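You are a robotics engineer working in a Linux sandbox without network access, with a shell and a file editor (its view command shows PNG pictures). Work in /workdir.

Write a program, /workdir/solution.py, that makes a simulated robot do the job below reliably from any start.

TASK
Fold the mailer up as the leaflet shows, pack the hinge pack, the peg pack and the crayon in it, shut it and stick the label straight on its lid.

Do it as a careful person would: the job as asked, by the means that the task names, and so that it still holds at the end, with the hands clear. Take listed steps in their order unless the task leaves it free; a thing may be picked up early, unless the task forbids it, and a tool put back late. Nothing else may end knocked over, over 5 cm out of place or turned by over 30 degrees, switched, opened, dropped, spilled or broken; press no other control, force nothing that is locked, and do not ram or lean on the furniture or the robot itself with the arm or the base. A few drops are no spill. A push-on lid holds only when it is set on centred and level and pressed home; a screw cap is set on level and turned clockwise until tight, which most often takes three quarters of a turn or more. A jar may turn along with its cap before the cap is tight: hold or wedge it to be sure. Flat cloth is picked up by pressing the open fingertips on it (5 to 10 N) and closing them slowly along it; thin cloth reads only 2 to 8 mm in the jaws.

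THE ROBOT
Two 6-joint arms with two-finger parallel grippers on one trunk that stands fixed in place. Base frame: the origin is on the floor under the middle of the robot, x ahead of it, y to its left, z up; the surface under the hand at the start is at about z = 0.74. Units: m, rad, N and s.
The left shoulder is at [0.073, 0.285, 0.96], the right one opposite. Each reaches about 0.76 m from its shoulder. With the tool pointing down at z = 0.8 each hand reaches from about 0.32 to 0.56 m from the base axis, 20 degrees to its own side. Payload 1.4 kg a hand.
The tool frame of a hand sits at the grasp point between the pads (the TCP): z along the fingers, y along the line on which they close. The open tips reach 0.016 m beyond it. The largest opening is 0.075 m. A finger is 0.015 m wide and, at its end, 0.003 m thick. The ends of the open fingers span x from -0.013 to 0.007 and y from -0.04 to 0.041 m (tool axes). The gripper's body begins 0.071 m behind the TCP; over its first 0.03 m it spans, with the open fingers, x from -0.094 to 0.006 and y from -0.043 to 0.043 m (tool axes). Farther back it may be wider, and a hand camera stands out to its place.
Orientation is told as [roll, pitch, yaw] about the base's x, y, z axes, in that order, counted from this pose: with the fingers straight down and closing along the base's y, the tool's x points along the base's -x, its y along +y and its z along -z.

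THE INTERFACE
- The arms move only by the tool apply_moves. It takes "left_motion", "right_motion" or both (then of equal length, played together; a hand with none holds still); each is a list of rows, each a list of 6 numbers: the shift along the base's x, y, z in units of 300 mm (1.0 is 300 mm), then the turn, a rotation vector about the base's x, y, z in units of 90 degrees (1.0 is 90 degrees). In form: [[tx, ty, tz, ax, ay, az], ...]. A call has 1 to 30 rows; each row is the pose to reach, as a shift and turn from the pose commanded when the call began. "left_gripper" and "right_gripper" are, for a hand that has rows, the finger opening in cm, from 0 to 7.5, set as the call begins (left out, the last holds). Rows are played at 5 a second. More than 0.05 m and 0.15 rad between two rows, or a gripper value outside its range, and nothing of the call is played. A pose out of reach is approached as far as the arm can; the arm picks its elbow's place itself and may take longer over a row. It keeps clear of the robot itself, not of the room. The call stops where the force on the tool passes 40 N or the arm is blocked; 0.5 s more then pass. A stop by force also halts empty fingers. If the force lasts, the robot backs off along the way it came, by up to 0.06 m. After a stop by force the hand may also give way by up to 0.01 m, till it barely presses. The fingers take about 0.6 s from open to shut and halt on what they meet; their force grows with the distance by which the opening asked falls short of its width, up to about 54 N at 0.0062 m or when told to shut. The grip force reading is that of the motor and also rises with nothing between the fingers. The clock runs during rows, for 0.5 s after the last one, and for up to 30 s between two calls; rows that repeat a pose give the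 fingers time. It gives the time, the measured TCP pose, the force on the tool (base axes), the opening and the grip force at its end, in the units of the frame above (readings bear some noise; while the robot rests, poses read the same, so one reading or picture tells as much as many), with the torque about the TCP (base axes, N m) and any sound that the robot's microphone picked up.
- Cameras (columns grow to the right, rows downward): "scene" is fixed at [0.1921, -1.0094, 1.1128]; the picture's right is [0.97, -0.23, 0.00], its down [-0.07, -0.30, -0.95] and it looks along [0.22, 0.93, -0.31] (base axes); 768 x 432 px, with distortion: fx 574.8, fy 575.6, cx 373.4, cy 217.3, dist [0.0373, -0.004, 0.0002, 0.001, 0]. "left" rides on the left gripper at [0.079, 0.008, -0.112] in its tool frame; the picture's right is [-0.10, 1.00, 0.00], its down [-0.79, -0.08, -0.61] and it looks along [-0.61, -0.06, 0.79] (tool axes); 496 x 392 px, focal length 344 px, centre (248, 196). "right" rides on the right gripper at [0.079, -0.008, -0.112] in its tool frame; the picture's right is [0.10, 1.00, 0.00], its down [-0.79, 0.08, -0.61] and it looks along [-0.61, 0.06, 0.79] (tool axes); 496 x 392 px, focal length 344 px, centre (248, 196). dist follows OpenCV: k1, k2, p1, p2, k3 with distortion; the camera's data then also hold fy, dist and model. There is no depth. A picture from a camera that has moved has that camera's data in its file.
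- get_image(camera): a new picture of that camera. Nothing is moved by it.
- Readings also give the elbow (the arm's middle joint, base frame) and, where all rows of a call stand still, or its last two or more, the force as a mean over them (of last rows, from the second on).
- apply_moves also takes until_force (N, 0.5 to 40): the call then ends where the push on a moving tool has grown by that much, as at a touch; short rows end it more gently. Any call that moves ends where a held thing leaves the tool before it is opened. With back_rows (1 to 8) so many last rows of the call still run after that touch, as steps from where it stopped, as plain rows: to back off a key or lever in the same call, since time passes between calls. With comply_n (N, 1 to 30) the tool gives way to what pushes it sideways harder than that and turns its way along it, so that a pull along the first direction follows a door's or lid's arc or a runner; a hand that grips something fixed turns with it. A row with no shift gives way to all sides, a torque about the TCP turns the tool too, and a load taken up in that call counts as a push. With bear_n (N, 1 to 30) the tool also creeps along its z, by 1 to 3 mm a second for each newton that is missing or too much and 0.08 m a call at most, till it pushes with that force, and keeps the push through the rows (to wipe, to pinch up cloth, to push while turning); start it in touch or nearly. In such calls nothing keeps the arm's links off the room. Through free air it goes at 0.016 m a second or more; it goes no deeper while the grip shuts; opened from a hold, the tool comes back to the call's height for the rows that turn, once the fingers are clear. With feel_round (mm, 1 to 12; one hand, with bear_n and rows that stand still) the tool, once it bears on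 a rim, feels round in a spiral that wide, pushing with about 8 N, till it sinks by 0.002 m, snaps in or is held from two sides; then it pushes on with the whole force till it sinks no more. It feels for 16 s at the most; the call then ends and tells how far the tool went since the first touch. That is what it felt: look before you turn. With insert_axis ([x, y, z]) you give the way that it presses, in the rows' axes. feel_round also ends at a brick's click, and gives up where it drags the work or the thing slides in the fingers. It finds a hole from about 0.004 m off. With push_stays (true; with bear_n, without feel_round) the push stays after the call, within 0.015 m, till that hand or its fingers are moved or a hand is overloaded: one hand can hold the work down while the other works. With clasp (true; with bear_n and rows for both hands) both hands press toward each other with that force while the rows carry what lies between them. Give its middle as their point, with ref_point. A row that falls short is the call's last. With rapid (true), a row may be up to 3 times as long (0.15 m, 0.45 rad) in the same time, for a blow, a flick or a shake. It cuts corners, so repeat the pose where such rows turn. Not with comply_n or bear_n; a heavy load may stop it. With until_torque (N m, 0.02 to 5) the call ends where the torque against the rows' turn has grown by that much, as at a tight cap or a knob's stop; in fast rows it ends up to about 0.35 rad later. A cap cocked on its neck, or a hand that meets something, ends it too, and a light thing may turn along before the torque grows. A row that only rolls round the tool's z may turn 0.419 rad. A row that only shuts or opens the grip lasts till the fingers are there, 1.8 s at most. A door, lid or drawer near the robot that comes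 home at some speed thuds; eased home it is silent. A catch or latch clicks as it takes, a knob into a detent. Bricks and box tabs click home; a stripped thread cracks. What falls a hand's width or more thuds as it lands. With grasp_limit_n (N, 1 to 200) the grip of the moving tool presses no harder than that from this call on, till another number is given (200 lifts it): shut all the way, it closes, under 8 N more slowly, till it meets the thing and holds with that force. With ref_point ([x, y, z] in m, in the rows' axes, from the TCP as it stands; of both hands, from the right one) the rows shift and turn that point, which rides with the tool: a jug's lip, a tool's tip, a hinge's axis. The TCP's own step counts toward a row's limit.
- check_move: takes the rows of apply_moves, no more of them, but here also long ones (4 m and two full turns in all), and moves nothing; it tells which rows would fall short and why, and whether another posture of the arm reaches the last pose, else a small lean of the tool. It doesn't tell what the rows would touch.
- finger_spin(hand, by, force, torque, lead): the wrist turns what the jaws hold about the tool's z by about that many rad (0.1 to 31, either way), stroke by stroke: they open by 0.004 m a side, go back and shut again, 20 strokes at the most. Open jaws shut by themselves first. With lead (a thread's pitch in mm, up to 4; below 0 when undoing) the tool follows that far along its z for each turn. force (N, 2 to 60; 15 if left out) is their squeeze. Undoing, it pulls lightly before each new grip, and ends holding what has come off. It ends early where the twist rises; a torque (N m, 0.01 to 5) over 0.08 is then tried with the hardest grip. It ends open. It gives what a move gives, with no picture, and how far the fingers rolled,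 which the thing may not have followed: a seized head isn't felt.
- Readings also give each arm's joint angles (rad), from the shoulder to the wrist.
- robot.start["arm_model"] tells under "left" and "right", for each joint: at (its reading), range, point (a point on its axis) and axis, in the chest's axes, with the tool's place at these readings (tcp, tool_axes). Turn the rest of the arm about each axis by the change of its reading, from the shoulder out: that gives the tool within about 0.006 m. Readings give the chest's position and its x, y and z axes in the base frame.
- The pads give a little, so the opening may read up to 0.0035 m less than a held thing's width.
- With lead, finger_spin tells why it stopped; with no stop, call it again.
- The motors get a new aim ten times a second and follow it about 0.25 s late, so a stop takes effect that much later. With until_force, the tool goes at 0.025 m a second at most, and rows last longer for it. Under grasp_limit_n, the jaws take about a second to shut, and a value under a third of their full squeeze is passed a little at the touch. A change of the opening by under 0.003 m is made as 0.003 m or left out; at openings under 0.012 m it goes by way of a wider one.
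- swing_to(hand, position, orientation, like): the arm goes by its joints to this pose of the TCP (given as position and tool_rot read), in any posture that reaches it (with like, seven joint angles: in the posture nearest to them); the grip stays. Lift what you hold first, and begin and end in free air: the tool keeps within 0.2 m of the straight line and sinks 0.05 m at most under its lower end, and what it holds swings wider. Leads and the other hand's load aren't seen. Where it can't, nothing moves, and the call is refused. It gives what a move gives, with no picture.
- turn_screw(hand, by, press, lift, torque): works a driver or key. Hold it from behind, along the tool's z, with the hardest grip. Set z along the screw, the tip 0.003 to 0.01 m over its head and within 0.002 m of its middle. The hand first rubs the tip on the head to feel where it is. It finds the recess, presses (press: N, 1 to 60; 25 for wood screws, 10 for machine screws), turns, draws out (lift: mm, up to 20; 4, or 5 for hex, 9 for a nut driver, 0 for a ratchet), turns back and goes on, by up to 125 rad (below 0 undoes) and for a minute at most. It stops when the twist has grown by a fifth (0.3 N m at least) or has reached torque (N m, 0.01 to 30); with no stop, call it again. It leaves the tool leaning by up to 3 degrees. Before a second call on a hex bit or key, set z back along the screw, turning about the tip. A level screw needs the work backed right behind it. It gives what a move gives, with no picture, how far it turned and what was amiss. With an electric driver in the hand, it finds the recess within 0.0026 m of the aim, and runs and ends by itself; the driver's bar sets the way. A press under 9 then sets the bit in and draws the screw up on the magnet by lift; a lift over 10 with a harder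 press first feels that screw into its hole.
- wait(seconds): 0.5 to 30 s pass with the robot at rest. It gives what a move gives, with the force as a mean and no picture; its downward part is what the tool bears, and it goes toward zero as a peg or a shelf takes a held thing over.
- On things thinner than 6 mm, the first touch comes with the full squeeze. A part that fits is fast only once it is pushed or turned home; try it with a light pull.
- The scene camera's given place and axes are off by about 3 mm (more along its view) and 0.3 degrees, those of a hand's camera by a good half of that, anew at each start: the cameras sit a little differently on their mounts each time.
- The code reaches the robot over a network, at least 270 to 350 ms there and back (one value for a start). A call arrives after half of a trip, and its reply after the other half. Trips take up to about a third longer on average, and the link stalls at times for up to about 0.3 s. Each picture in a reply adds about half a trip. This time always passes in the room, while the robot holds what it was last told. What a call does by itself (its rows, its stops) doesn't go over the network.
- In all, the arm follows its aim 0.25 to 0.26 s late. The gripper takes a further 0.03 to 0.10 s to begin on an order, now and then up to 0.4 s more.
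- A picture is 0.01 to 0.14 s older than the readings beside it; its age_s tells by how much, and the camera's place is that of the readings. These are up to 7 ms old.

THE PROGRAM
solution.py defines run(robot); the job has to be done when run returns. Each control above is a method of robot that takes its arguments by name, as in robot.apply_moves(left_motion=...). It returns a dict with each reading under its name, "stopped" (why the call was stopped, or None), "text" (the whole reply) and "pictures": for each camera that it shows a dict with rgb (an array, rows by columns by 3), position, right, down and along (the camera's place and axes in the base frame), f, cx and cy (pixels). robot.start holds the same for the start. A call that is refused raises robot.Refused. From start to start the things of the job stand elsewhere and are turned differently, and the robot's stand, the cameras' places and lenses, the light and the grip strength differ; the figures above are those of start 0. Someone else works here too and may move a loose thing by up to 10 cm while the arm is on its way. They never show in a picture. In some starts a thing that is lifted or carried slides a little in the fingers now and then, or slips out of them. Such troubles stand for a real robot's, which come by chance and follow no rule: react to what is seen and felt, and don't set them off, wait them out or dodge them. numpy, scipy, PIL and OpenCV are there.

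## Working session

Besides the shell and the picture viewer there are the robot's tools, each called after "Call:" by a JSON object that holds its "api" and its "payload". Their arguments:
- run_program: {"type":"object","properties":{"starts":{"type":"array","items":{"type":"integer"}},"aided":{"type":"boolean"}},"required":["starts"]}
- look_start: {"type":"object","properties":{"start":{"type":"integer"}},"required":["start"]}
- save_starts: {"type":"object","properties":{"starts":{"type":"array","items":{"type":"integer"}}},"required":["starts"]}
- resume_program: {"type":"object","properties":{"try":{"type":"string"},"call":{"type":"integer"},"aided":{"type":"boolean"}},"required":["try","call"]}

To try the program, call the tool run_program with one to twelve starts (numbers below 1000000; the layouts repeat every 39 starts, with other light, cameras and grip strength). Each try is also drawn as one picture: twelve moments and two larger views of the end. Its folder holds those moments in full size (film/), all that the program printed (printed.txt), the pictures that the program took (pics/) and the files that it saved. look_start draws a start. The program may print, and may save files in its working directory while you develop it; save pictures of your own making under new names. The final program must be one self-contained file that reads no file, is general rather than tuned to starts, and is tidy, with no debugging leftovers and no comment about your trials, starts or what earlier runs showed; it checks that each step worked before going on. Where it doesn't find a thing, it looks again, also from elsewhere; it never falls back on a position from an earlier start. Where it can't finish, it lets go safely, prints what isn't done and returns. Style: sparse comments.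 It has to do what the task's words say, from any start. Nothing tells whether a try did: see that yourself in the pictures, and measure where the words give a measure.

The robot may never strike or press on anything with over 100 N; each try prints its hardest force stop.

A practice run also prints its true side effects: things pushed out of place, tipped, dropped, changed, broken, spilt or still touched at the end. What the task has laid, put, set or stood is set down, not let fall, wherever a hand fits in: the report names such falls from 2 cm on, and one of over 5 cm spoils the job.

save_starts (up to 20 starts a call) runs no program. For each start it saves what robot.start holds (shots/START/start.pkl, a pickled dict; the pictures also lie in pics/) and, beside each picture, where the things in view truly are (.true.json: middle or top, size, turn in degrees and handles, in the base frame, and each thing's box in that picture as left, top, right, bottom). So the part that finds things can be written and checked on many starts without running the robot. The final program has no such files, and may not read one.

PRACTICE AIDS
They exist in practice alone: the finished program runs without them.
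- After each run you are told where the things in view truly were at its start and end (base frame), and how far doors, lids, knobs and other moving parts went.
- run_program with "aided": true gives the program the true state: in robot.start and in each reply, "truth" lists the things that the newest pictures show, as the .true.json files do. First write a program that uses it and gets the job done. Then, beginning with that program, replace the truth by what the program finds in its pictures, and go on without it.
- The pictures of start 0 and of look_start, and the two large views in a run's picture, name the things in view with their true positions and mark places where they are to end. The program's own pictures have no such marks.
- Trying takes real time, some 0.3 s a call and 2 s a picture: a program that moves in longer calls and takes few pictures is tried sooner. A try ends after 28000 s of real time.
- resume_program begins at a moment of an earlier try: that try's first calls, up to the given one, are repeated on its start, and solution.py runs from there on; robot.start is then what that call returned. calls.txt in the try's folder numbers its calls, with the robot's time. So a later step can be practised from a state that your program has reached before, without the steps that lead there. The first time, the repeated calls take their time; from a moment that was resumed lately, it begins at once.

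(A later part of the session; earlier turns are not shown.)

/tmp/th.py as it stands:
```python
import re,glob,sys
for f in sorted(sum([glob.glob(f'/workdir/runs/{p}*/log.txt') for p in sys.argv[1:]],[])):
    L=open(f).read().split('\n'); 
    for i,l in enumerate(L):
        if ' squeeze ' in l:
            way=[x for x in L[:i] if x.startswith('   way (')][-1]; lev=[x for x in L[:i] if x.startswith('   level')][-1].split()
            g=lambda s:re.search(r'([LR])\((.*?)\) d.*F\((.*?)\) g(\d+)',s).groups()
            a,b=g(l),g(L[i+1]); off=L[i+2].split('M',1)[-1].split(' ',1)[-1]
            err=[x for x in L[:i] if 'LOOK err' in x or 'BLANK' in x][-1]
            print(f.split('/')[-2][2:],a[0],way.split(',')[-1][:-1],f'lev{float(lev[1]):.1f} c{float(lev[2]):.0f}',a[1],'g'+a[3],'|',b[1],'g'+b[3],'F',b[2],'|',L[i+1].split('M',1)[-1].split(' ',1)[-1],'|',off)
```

Call:
{"api": "run_program", "payload": {"starts": [0,4,6,7,8,9,11,12,16], "aided": true}}

```text
start 0: the program ran to its end; ended at 1124 s after 447 calls; force stops 0; side effects: none; picture: runs/065_start0/film.png
truly, at the start (base frame, m): mailer middle [0.314, -0.171, 0.741], turned -84.0 degrees; hinge pack middle [0.344, 0.247, 0.75], turned 154.0 degrees; mailer inside top [0.318, -0.17, 0.743], turned -84.0 degrees; peg pack middle [0.405, 0.156, 0.749], turned -87.0 degrees; crayon middle [0.357, -0.486, 0.749], turned -55.0 degrees; label middle [0.534, -0.447, 0.815], turned -121.0 degrees; mailer left wall top middle [0.296, -0.012, 0.741], turned to 0.0 degrees (shut 90.0, open 0.0); mailer left inner wall middle [0.292, 0.02, 0.741], turned to 0.0 degrees (shut 90.0, open 0.0); mailer left outer wall middle [0.3, -0.044, 0.741], turned to -0.0 degrees (shut 90.0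, open 0.0); mailer right outer wall middle [0.328, -0.297, 0.741], turned to -0.0 degrees (shut 90.0, open 0.0); mailer right front ear middle [0.246, -0.298, 0.741], turned to -0.0 degrees (shut 90.0, open 0.0); mailer left front ear middle [0.219, -0.062, 0.741], turned to -0.0 degrees (shut 90.0, open 0.0); mailer right wall top middle [0.332, -0.329, 0.741], turned to 0.0 degrees (shut 90.0, open 0.0); mailer front wall middle [0.232, -0.18, 0.741], turned to -0.0 degrees (shut 90.0, open 0.0); mailer right inner wall middle [0.336, -0.361, 0.741], turned to 0.0 degrees (shut 90.0, open 0.0); mailer right back ear middle [0.408, -0.279, 0.741], turned to 0.0 degrees (shut 90.0, open 0.0)
truly, at the end (base frame, m): label middle [0.392, -0.019, 0.799], turned -93.0 degrees; mailer left wall top middle [0.397, 0.075, 0.8], turned to 89.6 degrees (shut 90.0, open 0.0); mailer right wall top middle [0.388, -0.116, 0.8], turned to 80.9 degrees (shut 90.0, open 0.0); mailer left outer wall middle [0.397, 0.078, 0.771], turned to 89.5 degrees (shut 90.0, open 0.0); mailer left inner wall middle [0.396, 0.071, 0.771], turned to 89.7 degrees (shut 90.0, open 0.0); mailer right outer wall middle [0.387, -0.119, 0.771], turned to 89.6 degrees (shut 90.0, open 0.0); mailer left lid wing middle [0.397, 0.062, 0.777], turned to 103.2 degrees (shut 90.0, open 0.0); mailer right inner wall middle [0.388, -0.112, 0.772], turned to 98.3 degrees (shut 90.0, open 0.0); mailer right lid wing middle [0.389, -0.103, 0.776], turned to 102.8 degrees (shut 90.0, open 0.0); mailer lid middle [0.393, -0.02, 0.797], turned to 91.4 degrees (shut 90.0, open 0.0); mailer front wall middle [0.338, -0.018, 0.77], turned to 89.3 degrees (shut 90.0, open 0.0); mailer tuck flap middle [0.341, -0.018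, 0.769], turned to 88.1 degrees (shut 90.0, open 0.0); mailer back wall middle [0.445, -0.023, 0.771], turned to 91.1 degrees (shut 90.0, open 0.0); label feeder middle [0.566, -0.466, 0.777], turned -122.0 degrees
truly, parts that move: mailer left wall top turns from 90 (shut) to 0 (open) degrees: 0 at the start, -1.5 to 98.3 on the way, 89.6 at the end; mailer left inner wall turns from 90 (shut) to 0 (open) degrees: 0 at the start, -1.5 to 108.7 on the way, 89.7 at the end; mailer left outer wall turns from 90 (shut) to 0 (open) degrees: -0 at the start, -0.6 to 90.4 on the way, 89.5 at the end; mailer right outer wall turns from 90 (shut) to 0 (open) degrees: -0 at the start, -1.3 to 90.4 on the way, 89.6 at the end; mailer right front ear turns from 90 (shut) to 0 (open) degrees: -0 at the start, -17.9 to 151.7 on the way, 89.5 at the end; mailer left front ear turns from 90 (shut) to 0 (open) degrees: -0 at the start, -17.9 to 150.9 on the way, 89.5 at the end; mailer right wall top turns from 90 (shut) to 0 (open) degrees: 0 at the start, -1.4 to 95.6 on the way, 80.9 at the end; mailer front wall turns from 90 (shut) to 0 (open) degrees: -0 at the start, -0 to 142.7 on the way, 89.3 at the end
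The label lies 1 mm from the middle of the lid, turned by 4 degrees.

start 4: the program ran to its end; ended at 833 s after 344 calls; force stops 0; side effects: none; picture: runs/065_start4/film.png
truly, at the start (base frame, m): mailer middle [0.458, -0.137, 0.741], turned -71.0 degrees; hinge pack middle [0.386, 0.217, 0.75], turned 131.0 degrees; mailer inside top [0.462, -0.135, 0.743], turned -71.0 degrees; peg pack middle [0.594, 0.141, 0.749], turned 175.0 degrees; crayon middle [0.475, -0.532, 0.749], turned -155.0 degrees; label middle [0.642, -0.385, 0.815], turned -116.0 degrees; mailer left front ear middle [0.342, -0.051, 0.741], turned to -0.0 degrees (shut 90.0, open 0.0); mailer left inner wall middle [0.396, 0.045, 0.741], turned to 0.0 degrees (shut 90.0, open 0.0); mailer left wall top middle [0.406, 0.015, 0.741], turned to 0.0 degrees (shut 90.0, open 0.0); mailer left outer wall middle [0.417, -0.016, 0.741], turned to -0.0 degrees (shut 90.0, open 0.0); mailer front wall middle [0.38, -0.163, 0.741], turned to 0.0 degrees (shut 90.0, open 0.0); mailer right front ear middle [0.419, -0.275, 0.741], turned to -0.0 degrees (shut 90.0, open 0.0); mailer left back ear middle [0.497, 0.002, 0.741], turned to 0.0 degrees (shut 90.0, open 0.0); mailer right outer wall middle [0.499, -0.257, 0.741], turned to -0.0 degrees (shut 90.0, open 0.0); mailer right wall top middle [0.51, -0.288, 0.741], turned to 0.0 degrees (shut 90.0, open 0.0); mailer right inner wall middle [0.52, -0.318, 0.741], turned to 0.0 degrees (shut 90.0, open 0.0)
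truly, at the end (base frame, m): mailer middle [0.39, 0.006, 0.741], turned -89.0 degrees; hinge pack middle [0.391, 0.05, 0.753], turned -179.0 degrees; mailer inside top [0.394, 0.006, 0.743], turned -89.0 degrees; peg pack middle [0.39, -0.003, 0.752], turned -179.0 degrees; crayon middle [0.475, -0.532, 0.749], turned -155.0 degrees; label middle [0.642, -0.385, 0.815], turned -116.0 degrees; mailer left lid wing middle [0.444, 0.115, 0.853], turned to 0.2 degrees (shut 90.0, open 0.0); mailer right lid wing middle [0.448, -0.101, 0.853], turned to 0.3 degrees (shut 90.0, open 0.0); mailer left wall top middle [0.388, 0.102, 0.8], turned to 90.0 degrees (shut 90.0, open 0.0); mailer right wall top middle [0.392, -0.089, 0.8], turned to 81.0 degrees (shut 90.0, open 0.0); mailer left outer wall middle [0.388, 0.105, 0.771], turned to 89.5 degrees (shut 90.0, open 0.0); mailer right outer wall middle [0.392, -0.092, 0.771], turned to 89.6 degrees (shut 90.0, open 0.0); mailer right inner wall middle [0.391, -0.085, 0.772], turned to 98.2 degrees (shut 90.0, open 0.0); mailer left inner wall middle [0.388, 0.098, 0.771], turned to 89.3 degrees (shut 90.0, open 0.0); mailer left back ear middle [0.419, 0.102, 0.769], turned to 89.5 degrees (shut 90.0, open 0.0); mailer right back ear middle [0.422, -0.088, 0.769], turned to 89.5 degrees (shut 90.0, open 0.0)
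truly, parts that move: mailer left front ear turns from 90 (shut) to 0 (open) degrees: -0 at the start, -19.2 to 151.2 on the way, 89.5 at the end; mailer left inner wall turns from 90 (shut) to 0 (open) degrees: 0 at the start, -1.2 to 108.5 on the way, 89.3 at the end; mailer left wall top turns from 90 (shut) to 0 (open) degrees: 0 at the start, -1.1 to 97.9 on the way, 90 at the end; mailer left outer wall turns from 90 (shut) to 0 (open) degrees: -0 at the start, -0.4 to 90.4 on the way, 89.5 at the end; mailer front wall turns from 90 (shut) to 0 (open) degrees: 0 at the start, 0 to 143.2 on the way, 89.2 at the end; mailer right front ear turns from 90 (shut) to 0 (open) degrees: -0 at the start, -19.2 to 151.7 on the way, 89.5 at the end; mailer left back ear turns from 90 (shut) to 0 (open) degrees: 0 at the start, 0 to 162.8 on the way, 89.5 at the end; mailer right outer wall turns from 90 (shut) to 0 (open) degrees: -0 at the start, -0.9 to 90.4 on the way, 89.6 at the end
TROUBLE the crayon could not be put aside

start 6: the program ran to its end; ended at 1171 s after 457 calls; force stops 0; side effects: none; picture: runs/065_start6/film.png
truly, at the start (base frame, m): mailer middle [0.494, -0.043, 0.741], turned 102.0 degrees; hinge pack middle [0.26, 0.227, 0.75], turned 172.0 degrees; mailer inside top [0.49, -0.044, 0.743], turned 102.0 degrees; peg pack middle [0.447, 0.23, 0.749], turned -144.0 degrees; crayon middle [0.365, -0.281, 0.749], turned -72.0 degrees; label middle [0.315, -0.43, 0.815], turned -91.0 degrees; mailer left lid wing middle [0.355, -0.183, 0.741], turned to 0.0 degrees (shut 90.0, open 0.0); mailer tuck flap middle [0.257, -0.093, 0.741], turned to -0.0 degrees (shut 90.0, open 0.0); mailer lid middle [0.333, -0.077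, 0.741], turned to -0.0 degrees (shut 90.0, open 0.0); mailer right lid wing middle [0.31, 0.029, 0.741], turned to 0.0 degrees (shut 90.0, open 0.0); mailer left back ear middle [0.438, -0.176, 0.741], turned to 0.0 degrees (shut 90.0, open 0.0); mailer back wall middle [0.413, -0.06, 0.741], turned to -0.0 degrees (shut 90.0, open 0.0); mailer right back ear middle [0.39, 0.056, 0.741], turned to 0.0 degrees (shut 90.0, open 0.0); mailer left outer wall middle [0.52, -0.168, 0.741], turned to -0.0 degrees (shut 90.0, open 0.0); mailer right inner wall middle [0.455, 0.145, 0.741], turned to 0.0 degrees (shut 90.0, open 0.0); mailer right wall top middle [0.461, 0.114, 0.741], turned to 0.0 degrees (shut 90.0, open 0.0)
truly, at the end (base frame, m): label middle [0.417, 0.003, 0.799], turned -82.0 degrees; mailer left wall top middle [0.407, 0.095, 0.8], turned to 89.6 degrees (shut 90.0, open 0.0); mailer right wall top middle [0.441, -0.092, 0.8], turned to 83.3 degrees (shut 90.0, open 0.0); mailer left outer wall middle [0.407, 0.098, 0.771], turned to 89.5 degrees (shut 90.0, open 0.0); mailer left inner wall middle [0.408, 0.091, 0.771], turned to 89.7 degrees (shut 90.0, open 0.0); mailer left lid wing middle [0.41, 0.082, 0.777], turned to 103.2 degrees (shut 90.0, open 0.0); mailer right outer wall middle [0.441, -0.096, 0.771], turned to 89.6 degrees (shut 90.0, open 0.0); mailer right inner wall middle [0.44, -0.089, 0.772], turned to 96.0 degrees (shut 90.0, open 0.0); mailer right lid wing middle [0.439, -0.079, 0.776], turned to 102.8 degrees (shut 90.0, open 0.0); mailer lid middle [0.425, 0.002, 0.797], turned to 91.5 degrees (shut 90.0, open 0.0); mailer front wall middle [0.371, -0.008, 0.77], turned to 89.3 degrees (shut 90.0, open 0.0); mailer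 tuck flap middle [0.374, -0.008, 0.769], turned to 88.1 degrees (shut 90.0, open 0.0); label feeder middle [0.353, -0.43, 0.777], turned -91.0 degrees; leaflet middle [0.782, -0.032, 0.873], turned -92.0 degrees
truly, parts that move: mailer left lid wing turns from 90 (shut) to 0 (open) degrees: 0 at the start, -1.1 to 172 on the way, 103.2 at the end; mailer tuck flap turns from 90 (shut) to 0 (open) degrees: -0 at the start, -1.4 to 115.9 on the way, 88.1 at the end; mailer lid turns from 90 (shut) to 0 (open) degrees: -0 at the start, -1.5 to 91.5 on the way, 91.5 at the end; mailer right lid wing turns from 90 (shut) to 0 (open) degrees: 0 at the start, 0 to 172 on the way, 102.8 at the end; mailer left back ear turns from 90 (shut) to 0 (open) degrees: 0 at the start, 0 to 157.4 on the way, 89.5 at the end; mailer back wall turns from 90 (shut) to 0 (open) degrees: -0 at the start, -0 to 91.3 on the way, 91 at the end; mailer right back ear turns from 90 (shut) to 0 (open) degrees: 0 at the start, 0 to 166.2 on the way, 89.5 at the end; mailer left outer wall turns from 90 (shut) to 0 (open) degrees: -0 at the start, -0.4 to 90.4 on the way, 89.5 at the end
The label lies 7 mm from the middle of the lid, turned by 8 degrees.

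start 7: the program ran to its end; ended at 964 s after 387 calls; force stops 0; side effects: none; picture: runs/065_start7/film.png
truly, at the start (base frame, m): mailer middle [0.403, -0.098, 0.741], turned -94.0 degrees; hinge pack middle [0.328, 0.165, 0.75], turned -69.0 degrees; mailer inside top [0.407, -0.099, 0.743], turned -94.0 degrees; peg pack middle [0.464, 0.249, 0.749], turned 127.0 degrees; crayon middle [0.336, -0.391, 0.749], turned 167.0 degrees; label middle [0.568, -0.381, 0.815], turned -106.0 degrees; mailer left front ear middle [0.33, 0.026, 0.741], turned to -0.0 degrees (shut 90.0, open 0.0); mailer left outer wall middle [0.412, 0.029, 0.741], turned to -0.0 degrees (shut 90.0, open 0.0); mailer left wall top middle [0.415, 0.061, 0.741], turned to 0.0 degrees (shut 90.0, open 0.0); mailer front wall middle [0.32, -0.092, 0.741], turned to 0.0 degrees (shut 90.0, open 0.0); mailer left inner wall middle [0.417, 0.093, 0.741], turned to 0.0 degrees (shut 90.0, open 0.0); mailer right front ear middle [0.312, -0.21, 0.741], turned to -0.0 degrees (shut 90.0, open 0.0); mailer right outer wall middle [0.393, -0.225, 0.741], turned to -0.0 degrees (shut 90.0, open 0.0); mailer right wall top middle [0.391, -0.258, 0.741], turned to 0.0 degrees (shut 90.0, open 0.0); mailer right inner wall middle [0.388, -0.289, 0.741], turned to 0.0 degrees (shut 90.0, open 0.0); mailer left back ear middle [0.493, 0.014, 0.741], turned to 0.0 degrees (shut 90.0, open 0.0)
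truly, at the end (base frame, m): label middle [0.434, -0.013, 0.799], turned -84.0 degrees; mailer left wall top middle [0.425, 0.081, 0.8], turned to 90.3 degrees (shut 90.0, open 0.0); mailer right wall top middle [0.444, -0.108, 0.8], turned to 81.3 degrees (shut 90.0, open 0.0); mailer left outer wall middle [0.424, 0.085, 0.771], turned to 89.5 degrees (shut 90.0, open 0.0); mailer left inner wall middle [0.425, 0.077, 0.771], turned to 89.0 degrees (shut 90.0, open 0.0); mailer left lid wing middle [0.427, 0.068, 0.777], turned to 103.3 degrees (shut 90.0, open 0.0); mailer right outer wall middle [0.445, -0.111, 0.771], turned to 89.6 degrees (shut 90.0, open 0.0); mailer right inner wall middle [0.444, -0.104, 0.772], turned to 97.9 degrees (shut 90.0, open 0.0); mailer right lid wing middle [0.444, -0.095, 0.776], turned to 102.8 degrees (shut 90.0, open 0.0); mailer lid middle [0.435, -0.013, 0.797], turned to 91.5 degrees (shut 90.0, open 0.0); mailer front wall middle [0.38, -0.019, 0.77], turned to 89.4 degrees (shut 90.0, open 0.0); mailer tuck flap middle [0.383, -0.019, 0.769], turned to 88.0 degrees (shut 90.0, open 0.0); mailer back wall middle [0.488, -0.008, 0.771], turned to 91.0 degrees (shut 90.0, open 0.0); label feeder middle [0.605, -0.392, 0.777], turned -106.0 degrees
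truly, parts that move: mailer left front ear turns from 90 (shut) to 0 (open) degrees: -0 at the start, -17.9 to 150.8 on the way, 89.5 at the end; mailer left outer wall turns from 90 (shut) to 0 (open) degrees: -0 at the start, -0.5 to 90.4 on the way, 89.5 at the end; mailer left wall top turns from 90 (shut) to 0 (open) degrees: 0 at the start, -0.8 to 98.1 on the way, 90.3 at the end; mailer front wall turns from 90 (shut) to 0 (open) degrees: 0 at the start, 0 to 142.8 on the way, 89.4 at the end; mailer left inner wall turns from 90 (shut) to 0 (open) degrees: 0 at the start, -0.7 to 112 on the way, 89 at the end; mailer right front ear turns from 90 (shut) to 0 (open) degrees: -0 at the start, -17.9 to 151.8 on the way, 89.5 at the end; mailer right outer wall turns from 90 (shut) to 0 (open) degrees: -0 at the start, -1.2 to 90.4 on the way, 89.6 at the end; mailer right wall top turns from 90 (shut) to 0 (open) degrees: 0 at the start, -0.8 to 96 on the way, 81.3 at the end
The label lies 0 mm from the middle of the lid, turned by 4 degrees.

start 8: the program ran to its end; ended at 1185 s after 485 calls; force stops 0; side effects: none; picture: runs/065_start8/film.png
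truly, at the start (base frame, m): mailer middle [0.268, -0.084, 0.741], turned -79.0 degrees; hinge pack middle [0.253, 0.305, 0.75], turned 94.0 degrees; mailer inside top [0.272, -0.083, 0.743], turned -79.0 degrees; peg pack middle [0.338, 0.158, 0.749], turned -141.0 degrees; crayon middle [0.524, -0.271, 0.749], turned -171.0 degrees; label middle [0.362, -0.424, 0.815], turned -109.0 degrees; mailer right back ear middle [0.371, -0.185, 0.741], turned to 0.0 degrees (shut 90.0, open 0.0); mailer right outer wall middle [0.292, -0.209, 0.741], turned to -0.0 degrees (shut 90.0, open 0.0); mailer left wall top middle [0.239, 0.073, 0.741], turned to 0.0 degrees (shut 90.0, open 0.0); mailer left outer wall middle [0.245, 0.041, 0.741], turned to -0.0 degrees (shut 90.0, open 0.0); mailer right wall top middle [0.298, -0.241, 0.741], turned to 0.0 degrees (shut 90.0, open 0.0); mailer left inner wall middle [0.233, 0.104, 0.741], turned to 0.0 degrees (shut 90.0, open 0.0); mailer right inner wall middle [0.304, -0.272, 0.741], turned to 0.0 degrees (shut 90.0, open 0.0); mailer left back ear middle [0.327, 0.048, 0.741], turned to 0.0 degrees (shut 90.0, open 0.0); mailer right lid wing middle [0.451, -0.16, 0.741], turned to 0.0 degrees (shut 90.0, open 0.0); mailer left front ear middle [0.166, 0.018, 0.741], turned to -0.0 degrees (shut 90.0, open 0.0)
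truly, at the end (base frame, m): mailer middle [0.436, 0.0, 0.741], turned -79.0 degrees; label middle [0.436, 0.004, 0.799], turned -79.0 degrees; mailer left wall top middle [0.417, 0.094, 0.8], turned to 86.0 degrees (shut 90.0, open 0.0); mailer right wall top middle [0.454, -0.093, 0.8], turned to 84.5 degrees (shut 90.0, open 0.0); mailer left outer wall middle [0.417, 0.097, 0.771], turned to 89.5 degrees (shut 90.0, open 0.0); mailer left inner wall middle [0.418, 0.09, 0.771], turned to 93.2 degrees (shut 90.0, open 0.0); mailer right outer wall middle [0.454, -0.097, 0.771], turned to 89.5 degrees (shut 90.0, open 0.0); mailer left lid wing middle [0.421, 0.081, 0.777], turned to 103.2 degrees (shut 90.0, open 0.0); mailer right inner wall middle [0.453, -0.09, 0.772], turned to 94.8 degrees (shut 90.0, open 0.0); mailer right lid wing middle [0.452, -0.08, 0.776], turned to 102.9 degrees (shut 90.0, open 0.0); mailer lid middle [0.436, 0.0, 0.797], turned to 91.5 degrees (shut 90.0, open 0.0); mailer front wall middle [0.382, -0.01, 0.77], turned to 89.4 degrees (shut 90.0, open 0.0); mailer tuck flap middle [0.385, -0.01, 0.769], turned to 88.0 degrees (shut 90.0, open 0.0); label feeder middle [0.398, -0.437, 0.777], turned -109.0 degrees; mailer back wall middle [0.488, 0.01, 0.771], turned to 91.0 degrees (shut 90.0, open 0.0); leaflet middle [0.701, -0.209, 0.873], turned -97.0 degrees
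truly, parts that move: mailer right back ear turns from 90 (shut) to 0 (open) degrees: 0 at the start, 0 to 164.4 on the way, 89.5 at the end; mailer right outer wall turns from 90 (shut) to 0 (open) degrees: -0 at the start, -0.9 to 90.5 on the way, 89.5 at the end; mailer left wall top turns from 90 (shut) to 0 (open) degrees: 0 at the start, -0.3 to 98.1 on the way, 86 at the end; mailer left outer wall turns from 90 (shut) to 0 (open) degrees: -0 at the start, -0.2 to 90.4 on the way, 89.5 at the end; mailer right wall top turns from 90 (shut) to 0 (open) degrees: 0 at the start, -0.8 to 93.5 on the way, 84.5 at the end; mailer left inner wall turns from 90 (shut) to 0 (open) degrees: 0 at the start, -0.3 to 107.7 on the way, 93.2 at the end; mailer right inner wall turns from 90 (shut) to 0 (open) degrees: 0 at the start, -0.8 to 112.3 on the way, 94.8 at the end; mailer left back ear turns from 90 (shut) to 0 (open) degrees: 0 at the start, 0 to 161 on the way, 89.5 at the end
The label lies 5 mm from the middle of the lid, turned by 4 degrees.

start 9: the program ran to its end; ended at 1044 s after 402 calls; force stops 0; side effects: none; picture: runs/065_start9/film.png
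truly, at the start (base frame, m): mailer middle [0.452, -0.064, 0.741], turned -105.0 degrees; hinge pack middle [0.505, 0.195, 0.75], turned 85.0 degrees; mailer inside top [0.456, -0.065, 0.743], turned -105.0 degrees; peg pack middle [0.314, 0.05, 0.749], turned 122.0 degrees; crayon middle [0.356, -0.451, 0.749], turned -77.0 degrees; label middle [0.596, -0.441, 0.815], turned -68.0 degrees; mailer left front ear middle [0.405, 0.072, 0.741], turned to -0.0 degrees (shut 90.0, open 0.0); mailer left inner wall middle [0.503, 0.121, 0.741], turned to 0.0 degrees (shut 90.0, open 0.0); mailer right inner wall middle [0.401, -0.248, 0.741], turned to 0.0 degrees (shut 90.0, open 0.0); mailer left wall top middle [0.494, 0.091, 0.741], turned to 0.0 degrees (shut 90.0, open 0.0); label feeder middle [0.631, -0.427, 0.777], turned -68.0 degrees
truly, at the end (base frame, m): label middle [0.423, 0.016, 0.799], turned -84.0 degrees; mailer left wall top middle [0.411, 0.112, 0.799], turned to 92.5 degrees (shut 90.0, open 0.0); mailer right wall top middle [0.437, -0.077, 0.8], turned to 83.0 degrees (shut 90.0, open 0.0); mailer left outer wall middle [0.41, 0.115, 0.771], turned to 89.5 degrees (shut 90.0, open 0.0); mailer left inner wall middle [0.411, 0.108, 0.771], turned to 86.8 degrees (shut 90.0, open 0.0); mailer left lid wing middle [0.413, 0.099, 0.777], turned to 103.2 degrees (shut 90.0, open 0.0); mailer right outer wall middle [0.438, -0.08, 0.771], turned to 89.6 degrees (shut 90.0, open 0.0); mailer right inner wall middle [0.437, -0.073, 0.772], turned to 96.3 degrees (shut 90.0, open 0.0); mailer right lid wing middle [0.436, -0.064, 0.776], turned to 103.2 degrees (shut 90.0, open 0.0); mailer lid middle [0.425, 0.017, 0.797], turned to 91.5 degrees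 (shut 90.0, open 0.0); mailer front wall middle [0.37, 0.01, 0.77], turned to 89.4 degrees (shut 90.0, open 0.0); mailer tuck flap middle [0.373, 0.01, 0.769], turned to 88.0 degrees (shut 90.0, open 0.0); label feeder middle [0.631, -0.427, 0.777], turned -68.0 degrees
truly, parts that move: mailer left front ear turns from 90 (shut) to 0 (open) degrees: -0 at the start, -19.5 to 151.3 on the way, 89.5 at the end; mailer left inner wall turns from 90 (shut) to 0 (open) degrees: 0 at the start, -1.1 to 108.6 on the way, 86.8 at the end; mailer right inner wall turns from 90 (shut) to 0 (open) degrees: 0 at the start, -0.1 to 112.8 on the way, 96.3 at the end; mailer left wall top turns from 90 (shut) to 0 (open) degrees: 0 at the start, -1.1 to 97.9 on the way, 92.5 at the end; mailer right front ear turns from 90 (shut) to 0 (open) degrees: -0 at the start, -19.5 to 151.7 on the way, 89.5 at the end; mailer front wall turns from 90 (shut) to 0 (open) degrees: 0 at the start, 0 to 143.3 on the way, 89.4 at the end; mailer right back ear turns from 90 (shut) to 0 (open) degrees: 0 at the start, 0 to 161.1 on the way, 89.5 at the end; mailer left outer wall turns from 90 (shut) to 0 (open) degrees: -0 at the start, -0.5 to 90.4 on the way, 89.5 at the end
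The label lies 4 mm from the middle of the lid, turned by 2 degrees.

start 11: the program ran to its end; ended at 1081 s after 416 calls; force stops 0; side effects: none; picture: runs/065_start11/film.png
truly, at the start (base frame, m): mailer middle [0.441, -0.125, 0.741], turned 151.0 degrees; hinge pack middle [0.272, 0.152, 0.75], turned -179.0 degrees; mailer inside top [0.439, -0.128, 0.743], turned 151.0 degrees; peg pack middle [0.545, 0.113, 0.749], turned -95.0 degrees; crayon middle [0.323, -0.477, 0.749], turned -2.0 degrees; label middle [0.53, -0.344, 0.815], turned -120.0 degrees; mailer tuck flap middle [0.322, -0.336, 0.741], turned to -0.0 degrees (shut 90.0, open 0.0); mailer right inner wall middle [0.274, -0.031, 0.741], turned to 0.0 degrees (shut 90.0, open 0.0); mailer lid middle [0.36, -0.268, 0.741], turned to -0.0 degrees (shut 90.0, open 0.0); mailer right wall top middle [0.302, -0.046, 0.741], turned to 0.0 degrees (shut 90.0, open 0.0); mailer right outer wall middle [0.33, -0.062, 0.741], turned to -0.0 degrees (shut 90.0, open 0.0); mailer right front ear middle [0.378, 0.004, 0.741], turned to -0.0 degrees (shut 90.0, open 0.0); mailer left lid wing middle [0.454, -0.322, 0.741], turned to 0.0 degrees (shut 90.0, open 0.0); mailer right lid wing middle [0.265, -0.216, 0.741], turned to 0.0 degrees (shut 90.0, open 0.0); mailer back wall middle [0.4, -0.197, 0.741], turned to -0.0 degrees (shut 90.0, open 0.0); mailer right back ear middle [0.297, -0.138, 0.741], turned to 0.0 degrees (shut 90.0, open 0.0)
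truly, at the end (base frame, m): label middle [0.442, 0.022, 0.799], turned -81.0 degrees; mailer left wall top middle [0.426, 0.114, 0.8], turned to 84.3 degrees (shut 90.0, open 0.0); mailer right wall top middle [0.455, -0.074, 0.8], turned to 89.3 degrees (shut 90.0, open 0.0); mailer left outer wall middle [0.426, 0.117, 0.771], turned to 89.5 degrees (shut 90.0, open 0.0); mailer left inner wall middle [0.427, 0.11, 0.772], turned to 94.9 degrees (shut 90.0, open 0.0); mailer left lid wing middle [0.429, 0.101, 0.777], turned to 103.3 degrees (shut 90.0, open 0.0); mailer right outer wall middle [0.456, -0.078, 0.771], turned to 89.5 degrees (shut 90.0, open 0.0); mailer right inner wall middle [0.455, -0.071, 0.771], turned to 90.0 degrees (shut 90.0, open 0.0); mailer right lid wing middle [0.454, -0.061, 0.777], turned to 103.2 degrees (shut 90.0, open 0.0); mailer lid middle [0.441, 0.02, 0.797], turned to 91.5 degrees (shut 90.0, open 0.0); mailer front wall middle [0.387, 0.012, 0.77], turned to 89.4 degrees (shut 90.0, open 0.0); mailer tuck flap middle [0.39, 0.012, 0.769], turned to 88.1 degrees (shut 90.0, open 0.0); mailer back wall middle [0.494, 0.028, 0.771], turned to 91.0 degrees (shut 90.0, open 0.0); label feeder middle [0.563, -0.363, 0.777], turned -120.0 degrees; leaflet middle [0.779, -0.067, 0.873], turned -96.0 degrees
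truly, parts that move: mailer tuck flap turns from 90 (shut) to 0 (open) degrees: -0 at the start, -0.7 to 115.9 on the way, 88.1 at the end; mailer right inner wall turns from 90 (shut) to 0 (open) degrees: 0 at the start, -0.5 to 108.6 on the way, 90 at the end; mailer lid turns from 90 (shut) to 0 (open) degrees: -0 at the start, -6.1 to 91.5 on the way, 91.5 at the end; mailer right wall top turns from 90 (shut) to 0 (open) degrees: 0 at the start, -0.6 to 95.5 on the way, 89.3 at the end; mailer right outer wall turns from 90 (shut) to 0 (open) degrees: -0 at the start, -0.9 to 90.4 on the way, 89.5 at the end; mailer right front ear turns from 90 (shut) to 0 (open) degrees: -0 at the start, -17.8 to 151.7 on the way, 89.5 at the end; mailer left lid wing turns from 90 (shut) to 0 (open) degrees: 0 at the start, 0 to 172 on the way, 103.3 at the end; mailer right lid wing turns from 90 (shut) to 0 (open) degrees: 0 at the start, 0 to 172 on the way, 103.2 at the end
The label lies 4 mm from the middle of the lid, turned by 2 degrees.

start 12: the program ran to its end; ended at 967 s after 379 calls; force stops 0; side effects: none; picture: runs/065_start12/film.png
truly, at the start (base frame, m): mailer middle [0.475, -0.043, 0.741], turned -88.0 degrees; hinge pack middle [0.448, 0.385, 0.75], turned -35.0 degrees; mailer inside top [0.479, -0.043, 0.743], turned -88.0 degrees; peg pack middle [0.557, 0.298, 0.749], turned -153.0 degrees; crayon middle [0.42, -0.395, 0.749], turned -106.0 degrees; label middle [0.554, -0.29, 0.815], turned -95.0 degrees; mailer left front ear middle [0.388, 0.072, 0.741], turned to -0.0 degrees (shut 90.0, open 0.0); mailer right front ear middle [0.399, -0.165, 0.741], turned to -0.0 degrees (shut 90.0, open 0.0); mailer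 front wall middle [0.392, -0.047, 0.741], turned to 0.0 degrees (shut 90.0, open 0.0); mailer left wall top middle [0.468, 0.117, 0.741], turned to 0.0 degrees (shut 90.0, open 0.0); mailer left inner wall middle [0.467, 0.148, 0.741], turned to 0.0 degrees (shut 90.0, open 0.0); mailer left outer wall middle [0.47, 0.084, 0.741], turned to -0.0 degrees (shut 90.0, open 0.0); mailer right outer wall middle [0.481, -0.17, 0.741], turned to -0.0 degrees (shut 90.0, open 0.0); mailer right wall top middle [0.482, -0.203, 0.741], turned to 0.0 degrees (shut 90.0, open 0.0); mailer right inner wall middle [0.483, -0.234, 0.741], turned to 0.0 degrees (shut 90.0, open 0.0); mailer left back ear middle [0.551, 0.079, 0.741], turned to 0.0 degrees (shut 90.0, open 0.0)
truly, at the end (base frame, m): label middle [0.431, 0.006, 0.799], turned -86.0 degrees; mailer left wall top middle [0.424, 0.103, 0.8], turned to 84.4 degrees (shut 90.0, open 0.0); mailer right wall top middle [0.436, -0.087, 0.8], turned to 82.4 degrees (shut 90.0, open 0.0); mailer left outer wall middle [0.424, 0.106, 0.771], turned to 89.5 degrees (shut 90.0, open 0.0); mailer left inner wall middle [0.424, 0.099, 0.772], turned to 94.9 degrees (shut 90.0, open 0.0); mailer right outer wall middle [0.436, -0.09, 0.771], turned to 89.6 degrees (shut 90.0, open 0.0); mailer left lid wing middle [0.426, 0.09, 0.777], turned to 103.3 degrees (shut 90.0, open 0.0); mailer right inner wall middle [0.436, -0.083, 0.772], turned to 96.8 degrees (shut 90.0, open 0.0); mailer right lid wing middle [0.436, -0.074, 0.776], turned to 103.2 degrees (shut 90.0, open 0.0); mailer lid middle [0.431, 0.008, 0.797], turned to 91.5 degrees (shut 90.0, open 0.0); mailer front wall middle [0.376, 0.005, 0.77], turned to 89.4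 degrees (shut 90.0, open 0.0); mailer tuck flap middle [0.379, 0.005, 0.769], turned to 88.1 degrees (shut 90.0, open 0.0); mailer back wall middle [0.484, 0.011, 0.771], turned to 91.0 degrees (shut 90.0, open 0.0); label feeder middle [0.592, -0.293, 0.777], turned -95.0 degrees
truly, parts that move: mailer left front ear turns from 90 (shut) to 0 (open) degrees: -0 at the start, -20.9 to 151.5 on the way, 89.5 at the end; mailer right front ear turns from 90 (shut) to 0 (open) degrees: -0 at the start, -20.9 to 151.8 on the way, 89.5 at the end; mailer front wall turns from 90 (shut) to 0 (open) degrees: 0 at the start, 0 to 143.8 on the way, 89.4 at the end; mailer left wall top turns from 90 (shut) to 0 (open) degrees: 0 at the start, -0.7 to 98.1 on the way, 84.4 at the end; mailer left inner wall turns from 90 (shut) to 0 (open) degrees: 0 at the start, -0.7 to 108.7 on the way, 94.9 at the end; mailer left outer wall turns from 90 (shut) to 0 (open) degrees: -0 at the start, -0.7 to 90.4 on the way, 89.5 at the end; mailer right outer wall turns from 90 (shut) to 0 (open) degrees: -0 at the start, -1.1 to 90.4 on the way, 89.6 at the end; mailer right wall top turns from 90 (shut) to 0 (open) degrees: 0 at the start, -0.6 to 95.8 on the way, 82.4 at the end
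The label lies 4 mm from the middle of the lid, turned by 1 degrees.

start 16: the program ran to its end; ended at 1043 s after 414 calls; force stops 0; side effects: none; picture: runs/065_start16/film.png
truly, at the start (base frame, m): mailer middle [0.315, -0.03, 0.741], turned -87.0 degrees; hinge pack middle [0.414, 0.279, 0.75], turned -88.0 degrees; mailer inside top [0.319, -0.03, 0.743], turned -87.0 degrees; peg pack middle [0.301, 0.314, 0.749], turned -92.0 degrees; crayon middle [0.527, -0.201, 0.749], turned -146.0 degrees; label middle [0.365, -0.317, 0.815], turned -120.0 degrees; mailer right outer wall middle [0.322, -0.157, 0.741], turned to -0.0 degrees (shut 90.0, open 0.0); mailer right wall top middle [0.324, -0.19, 0.741], turned to 0.0 degrees (shut 90.0, open 0.0); mailer right front ear middle [0.24, -0.153, 0.741], turned to -0.0 degrees (shut 90.0, open 0.0); mailer left wall top middle [0.307, 0.13, 0.741], turned to 0.0 degrees (shut 90.0, open 0.0); mailer left outer wall middle [0.308, 0.097, 0.741], turned to -0.0 degrees (shut 90.0, open 0.0); mailer right inner wall middle [0.325, -0.221, 0.741], turned to 0.0 degrees (shut 90.0, open 0.0); mailer right back ear middle [0.403, -0.144, 0.741], turned to 0.0 degrees (shut 90.0, open 0.0); mailer left inner wall middle [0.305, 0.161, 0.741], turned to 0.0 degrees (shut 90.0, open 0.0); mailer left back ear middle [0.39, 0.093, 0.741], turned to 0.0 degrees (shut 90.0, open 0.0); mailer front wall middle [0.233, -0.034, 0.741], turned to -0.0 degrees (shut 90.0, open 0.0)
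truly, at the end (base frame, m): label middle [0.414, 0.005, 0.799], turned -88.0 degrees; mailer left wall top middle [0.409, 0.101, 0.8], turned to 88.3 degrees (shut 90.0, open 0.0); mailer right wall top middle [0.415, -0.089, 0.8], turned to 83.6 degrees (shut 90.0, open 0.0); mailer left outer wall middle [0.409, 0.104, 0.771], turned to 89.5 degrees (shut 90.0, open 0.0); mailer right outer wall middle [0.415, -0.093, 0.771], turned to 89.6 degrees (shut 90.0, open 0.0); mailer left inner wall middle [0.409, 0.097, 0.771], turned to 91.0 degrees (shut 90.0, open 0.0); mailer left lid wing middle [0.41, 0.088, 0.777], turned to 103.2 degrees (shut 90.0, open 0.0); mailer right inner wall middle [0.415, -0.086, 0.772], turned to 95.7 degrees (shut 90.0, open 0.0); mailer right lid wing middle [0.415, -0.076, 0.776], turned to 103.2 degrees (shut 90.0, open 0.0); label feeder middle [0.398, -0.336, 0.777], turned -120.0 degrees; mailer lid middle [0.413, 0.006, 0.797], turned to 91.5 degrees (shut 90.0, open 0.0); mailer front wall middle [0.358, 0.004, 0.77], turned to 89.3 degrees (shut 90.0, open 0.0); mailer tuck flap middle [0.361, 0.004, 0.769], turned to 88.1 degrees (shut 90.0, open 0.0); mailer back wall middle [0.465, 0.007, 0.771], turned to 91.0 degrees (shut 90.0, open 0.0); leaflet middle [0.774, -0.105, 0.873], turned -82.0 degrees
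truly, parts that move: mailer right outer wall turns from 90 (shut) to 0 (open) degrees: -0 at the start, -1.3 to 90.4 on the way, 89.6 at the end; mailer right wall top turns from 90 (shut) to 0 (open) degrees: 0 at the start, -2.3 to 92.1 on the way, 83.6 at the end; mailer right front ear turns from 90 (shut) to 0 (open) degrees: -0 at the start, -17 to 151.2 on the way, 89.5 at the end; mailer left wall top turns from 90 (shut) to 0 (open) degrees: 0 at the start, -0.1 to 98.2 on the way, 88.3 at the end; mailer left outer wall turns from 90 (shut) to 0 (open) degrees: -0 at the start, -0.2 to 90.4 on the way, 89.5 at the end; mailer right inner wall turns from 90 (shut) to 0 (open) degrees: 0 at the start, -2.2 to 109.3 on the way, 95.7 at the end; mailer right back ear turns from 90 (shut) to 0 (open) degrees: 0 at the start, 0 to 164.7 on the way, 89.5 at the end; mailer left inner wall turns from 90 (shut) to 0 (open) degrees: 0 at the start, 0 to 108.4 on the way, 91 at the end
The label lies 2 mm from the middle of the lid, turned by 4 degrees.
```

```bash
cd /workdir; ./sm 065 520; tail -8 runs/065_start4/log.txt | cut -c1-160; python /tmp/th.py 065 | cut -c1-130 | awk '{print}' | head -0; grep -h -E 'AIM|WATCH' runs/065_start{6,8}/log.txt
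```

```text
## 065_start0: strokes 3 stops 4 reach 0
[survey 26];[A 99];beL 84/86 ;beR 86/86 ;[B 154];F 85/85 ;feL -6/-6 ;feL 84/84 ;feR -7/-6 ;feR 84/84 ;[front 208];B 88/88 ;B 86/87 ;[raised 235]; clicks 2; clicks 2;[box 304]; CHECK hinge(-43,3,13) y-90 t0 peg p(11,2,12) y-90 t0 crayo(55,-0,12) y-90 t0 label(447,133,75) y-31 t0;[packed 371];L 72/73 ;L 91/91 ;[shut 413];[done 447]; CHECK hinge(-43,-2,13) y-90 t0 peg p(12,-7,12) y88 t0 crayo(55,-5,12) y-89 t0 label(-1,-1,59) y0 t3;

## 065_start11: strokes 4 stops 3 reach 0
[survey 26];[A 96];beL 87/88 ;beR 87/88 ;[B 143];F 85/85 ;feL -6/-6 ;feL 84/84 ;feR -7/-6 ;feR 84/85 ;[front 195];B 83/84 ;B 86/88 ;[raised 216]; clicks 2; clicks 2;[box 285]; CHECK hinge(-44,1,13) y-90 t0 peg p(9,3,12) y-90 t0 crayo(52,6,12) y-90 t0 label(359,114,75) y-31 t0;[packed 339];L 91/92 ;[shut 382];[done 416]; CHECK hinge(-46,-7,13) y89 t0 peg p(8,-5,12) y89 t0 crayo(52,-2,12) y88 t0 label(-3,1,59) y0 t3;

## 065_start12: strokes 2 stops 2 reach 0
[survey 26];[A 53];beL 87/86 ;beR 89/90 ;[B 98];F 85/86 ;feL -8/-9 ;feL 84/85 ;feR -10/-9 ;feR 84/85 ;[front 158];B 83/85 ;B 86/88 ;[raised 179]; clicks 2; clicks 2;[box 248]; CHECK hinge(-44,6,13) y89 t0 peg p(7,1,12) y89 t0 crayo(55,2,12) y-89 t0 label(293,147,75) y-4 t0;[packed 305];L 91/92 ;[shut 345];[done 379]; CHECK hinge(-46,0,13) y88 t0 peg p(7,-5,12) y89 t0 crayo(55,-8,12) y89 t0 label(2,-0,59) y0 t3;

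## 065_start16: strokes 3 stops 2 reach 0
[survey 26];[A 68];beL 83/86 ;beR 86/88 ;B 32/31 ;[B 146];F 86/85 ;feL -8/-5 ;feL 85/84 ;feR -6/-5 ;feR 84/84 ;[front 199];B 83/84 ;B 86/88 ;[raised 214]; clicks 2; clicks 2;[box 283]; CHECK hinge(-42,-1,13) y-90 t0 peg p(13,-0,12) y-90 t0 crayo(54,5,12) y-89 t0 label(322,-35,75) y-30 t0;[packed 337];L 92/92 ;[shut 377];[done 414]; CHECK hinge(-42,-11,13) y89 t0 peg p(14,-9,12) y89 t0 crayo(56,-6,12) y-90 t0 label(1,1,59) y0 t3;

## 065_start4: strokes 2 stops 1 reach 0
[survey 34];[A 106];beL 88/86 ;beR 87/88 ;[B 150];F 86/85 ;feL -8/-7 ;feL 84/84 ;feR -8/-7 ;feR 84/84 ;[front 209];B 85/86 ;[raised 232]; clicks 2; clicks 2;[box 297];TROUBLE the crayon could not be put aside;

## 065_start6: strokes 5 stops 6 reach 0
[survey 26];[A 134];beL 84/84 ;beR 87/88 ;[B 192];F 86/86 ;feL -8/-8 ;feL 85/84 ;feR -8/-8 ;feR 84/85 ;[front 246];B 86/87 ;[raised 269]; clicks 2; clicks 2;[box 337]; CHECK hinge(-43,1,13) y-90 t0 peg p(10,2,12) y-89 t0 crayo(55,1,12) y-89 t0 label(432,-81,75) y-1 t0;[packed 382];L 92/92 ;[shut 420]; LOOK err [3.4 5.5 1.8] moved [4.6 7.4 1.6] score 1.71 !!!;[done 457]; CHECK hinge(-41,-6,13) y-89 t0 peg p(12,-5,12) y-89 t0 crayo(58,-5,12) y-90 t0 label(-7,-3,59) y-1 t3;

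## 065_start7: strokes 2 stops 2 reach 0
[survey 26];[A 68];beL 86/86 ;beR 89/88 ;[B 122];F 85/85 ;feL -7/-6 ;feL 84/84 ;feR -7/-6 ;feR 85/84 ;[front 174];B 86/87 ;[raised 197]; clicks 2; clicks 2;[box 266]; CHECK hinge(-42,0,13) y89 t0 peg p(9,0,12) y89 t0 crayo(55,2,12) y-90 t0 label(374,164,75) y-15 t0;[packed 320];L 90/92 ;[shut 355];[done 387]; CHECK hinge(-43,-7,13) y89 t0 peg p(9,-8,12) y88 t0 crayo(55,-8,12) y89 t0 label(-0,-1,59) y0 t3;

## 065_start8: strokes 4 stops 5 reach 0
[survey 26];[A 105];beL 85/86 ;beR 88/88 ;B 34/37 ;[B 206];F 84/84 ;feL -1/-1 ;feL 84/84 ;feR -0/-1 ;feR 84/84 ;[front 262];B 84/85 ;B 86/87 ;[raised 277]; clicks 2; clicks 2;[box 346]; CHECK hinge(-41,-1,13) y89 t0 peg p(12,1,12) y89 t0 crayo(55,-1,12) y-89 t0 label(430,-48,75) y-20 t0;[packed 406];L 88/88 ;[shut 444];[done 485]; CHECK hinge(-42,-7,13) y-90 t0 peg p(11,-6,12) y89 t0 crayo(54,-9,12) y-90 t0 label(-4,1,59) y0 t3;

## 065_start9: strokes 2 stops 3 reach 0
[survey 26];[A 77];beL 87/88 ;beR 87/86 ;[B 122];F 86/85 ;feL -8/-8 ;feL 84/84 ;feR -10/-8 ;feR 84/84 ;[front 176];B 86/88 ;[raised 205]; clicks 2; clicks 2;[box 274]; CHECK hinge(-43,-0,13) y-90 t0 peg p(11,1,12) y-90 t0 crayo(54,4,12) y-90 t0 label(453,191,75) y21 t0;[packed 327];L 88/90 ;[shut 370];[done 402]; CHECK hinge(-43,-5,13) y-90 t0 peg p(12,-5,12) y-90 t0 crayo(56,-3,12) y89 t0 label(2,-1,59) y-2 t3;

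342 img left M390,6,-89 F?=89 B?=89
343 img right M390,6,-89 F?=89 B?=89
344 img scene M390,6,-89 F?=89 B?=89
   LOOK err [ 1.   1.2 -0.1] moved [0.  0.  0.4] score 1.33 
   SIGHT peg pack [ 1.6  6.1 -1. ] [55. 35. 18.]
   grasp crayon -57 -1 [799.9 345.   25. ] 29
   grasp crayon -57 -1 [799.9 345.   25. ] 0
TROUBLE the crayon could not be put aside
   WATCH [-1.4 -2.  -0.1]
   AIM [ 23.  -10.8  29.1] [-1.1 -1.3 -4.3]
   AIM [ 4.   0.9 10.2] [ 0.1 -2.3 -0.4]
   AIM [ 1.7 -0.5  8.5] [-0.6 -2.4 -0. ]
   AIM [-1.  -0.3 11.1] [-0.1 -2.5  0.2]
   WATCH [-2.7 -1.8 -0.5]
   AIM [-1.7  4.4 12.5] [-0.2 -1.1  1.8]
   AIM [-0.7  1.  12.4] [-0.8 -1.6  0.1]
```

```bash
cd /workdir; sed -n '/== shut/,$p' runs/065_start6/log.txt | grep -v choice | cut -c1-130 | head -42; cat /tmp/trk.py; python /tmp/trk.py 065_start6 label 'mailer lid' | tail -32
```

```text
== shut at call 420, real 2609s
421 aside t1087 L(-347,-79,169) d(-1,1,-1) F(1,2,2) g0  
422 over t1091 R(373,-215,150) d(-0,-2,0) F(0,0,-0) g75  
423 img right 
   way 1.7872675104758253 (36, 45, 1) (55, 45, 1)
424 near t1098 R(394,-231,78) d(-0,-1,1) F(-1,0,0) g29  
425 img right 
   shift [ 12.7   9.7 -15.7]
426 near t1100 R(388,-217,72) d(1,-1,11) F(-1,-0,2) g29  
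427 in t1102 R(386,-193,72) d(-6,-5,23) F(-1,-10,10) g28  
428 pinch t1104 R(387,-188,77) d(-5,0,28) F(0,-6,11) g8  
429 pull t1108 R(383,-233,140) d(-0,2,-1) F(1,0,-0) g0  
430 img right 
431 img scene 
432 watch t1114 L(-50,18,197) d(-0,-1,1) F(-1,0,0) g0  
433 img left 
   WATCH [-1.4 -2.  -0.1]
434 carry t1119 R(-2,-17,130) d(-2,-1,2) F(0,-1,1) g0  
435 img left 
   AIM [ 23.  -10.8  29.1] [-1.1 -1.3 -4.3]
436 aim t1122 R(-18,-6,114) d(0,-1,-0) F(-0,-0,-1) g0  
437 img left 
   AIM [ 4.   0.9 10.2] [ 0.1 -2.3 -0.4]
438 aim t1124 R(-21,-8,115) d(1,-1,-1) F(-0,0,-0) g0  
439 img left 
   AIM [ 1.7 -0.5  8.5] [-0.6 -2.4 -0. ]
440 aim t1126 R(-23,-8,117) d(1,-2,-1) F(-0,1,-2) g0  
441 img left 
   AIM [-1.  -0.3 11.1] [-0.1 -2.5  0.2]
442 arc t1132 R(-27,-10,107) d(-4,15,45) F(3,-3,11) g0  
443 press t1136 L(1,32,66) d(12,14,26) F(-0,0,5) g0  
444 open t1137 R(-28,-9,106) d(-5,13,40) F(0,-2,8) g10  
445 away t1140 R(-23,-66,105) d(-0,1,-1) F(-1,1,-1) g10  
446 off t1142 L(-1,28,109) d(-1,-2,-3) F(-0,-1,-1) g0 R(98,-65,123) d(1,2,-3) F(0,-1,-2) g10  
447 aside t1147 R(303,-186,171) d(-1,-2,1) F(-1,-0,0) g10  
448 over t1151 L(-1,42,86) d(-1,2,1) F(-2,-3,-0) g34  
449 dab t1154 L(-1,40,71) d(-1,-0,-1) F(1,3,-0) g34  
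450 dab t1157 L(-3,20,67) d(-3,-1,-5) F(-2,-2,-1) g34  
451 dab t1160 L(-2,2,67) d(-2,-0,-5) F(1,1,-0) g34  
452 dab t1164 L(-3,-17,67) d(-3,-0,-5) F(1,-0,1) g34  
453 dab t1167 L(-3,-36,69) d(-3,-0,-3) F(2,0,-0) g34  
454 look t1170 L(-193,-68,169) d(2,2,-1) F(0,-0,0) g0 R(196,-68,171) d(1,2,1) F(-1,-0,-0) g0  
import pickle,sys
f=open(f'/workdir/runs/{sys.argv[1]}/rec.pkl','rb'); last={}; prev=0
while True:
    try: d=pickle.load(f)
    except EOFError: break
    for n in sys.argv[2:]:
        T=d['T'].get(n); 
        if T is None: continue
        v=([round(x*1e3) for x in T['centre']],T.get('yaw'),T.get('tilt'))
        if last.get(n)!=v: print(d['n'],d['tag'],n,v)
        last[n]=v
393 sweep mailer lid ([453, -1, 852], None, None)
394 close mailer lid ([454, -1, 852], None, None)
395 close mailer lid ([450, 0, 852], None, None)
396 leave mailer lid ([454, -1, 852], None, None)
400 lean mailer lid ([429, -3, 842], None, None)
401 behind mailer lid ([428, -4, 842], None, None)
402 sweep mailer lid ([429, -4, 843], None, None)
405 sweep mailer lid ([427, -6, 844], None, None)
406 sweep mailer lid ([424, -9, 843], None, None)
407 close mailer lid ([426, -9, 842], None, None)
408 lower mailer lid ([419, -6, 831], None, None)
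409 leave mailer lid ([421, -4, 805], None, None)
412  mailer lid ([422, -4, 805], None, None)
413 open mailer lid ([421, -4, 801], None, None)
415 press mailer lid ([420, -4, 797], None, None)
416 ease mailer lid ([422, -3, 797], None, None)
427 in label ([315, -429, 815], -91.0, 0)
428 pinch label ([317, -430, 824], -91.0, 0)
429 pull label ([260, -435, 859], -95.0, 57)
434 carry label ([424, -24, 852], -84.0, 41)
436 aim label ([432, -6, 835], -82.0, 41)
438 aim label ([430, -3, 835], -82.0, 41)
440 aim label ([430, -1, 837], -82.0, 41)
442 arc label ([431, 4, 831], -82.0, 32)
442 arc mailer lid ([425, 1, 797], None, None)
443 press label ([427, 3, 828], -82.0, 61)
444 open label ([430, 4, 830], -81.0, 56)
444 open mailer lid ([425, 2, 797], None, None)
445 away label ([417, 3, 800], -83.0, 2)
445 away mailer lid ([425, 1, 797], None, None)
446 off label ([417, 3, 799], -82.0, 3)
449 dab mailer lid ([425, 2, 797], None, None)
```

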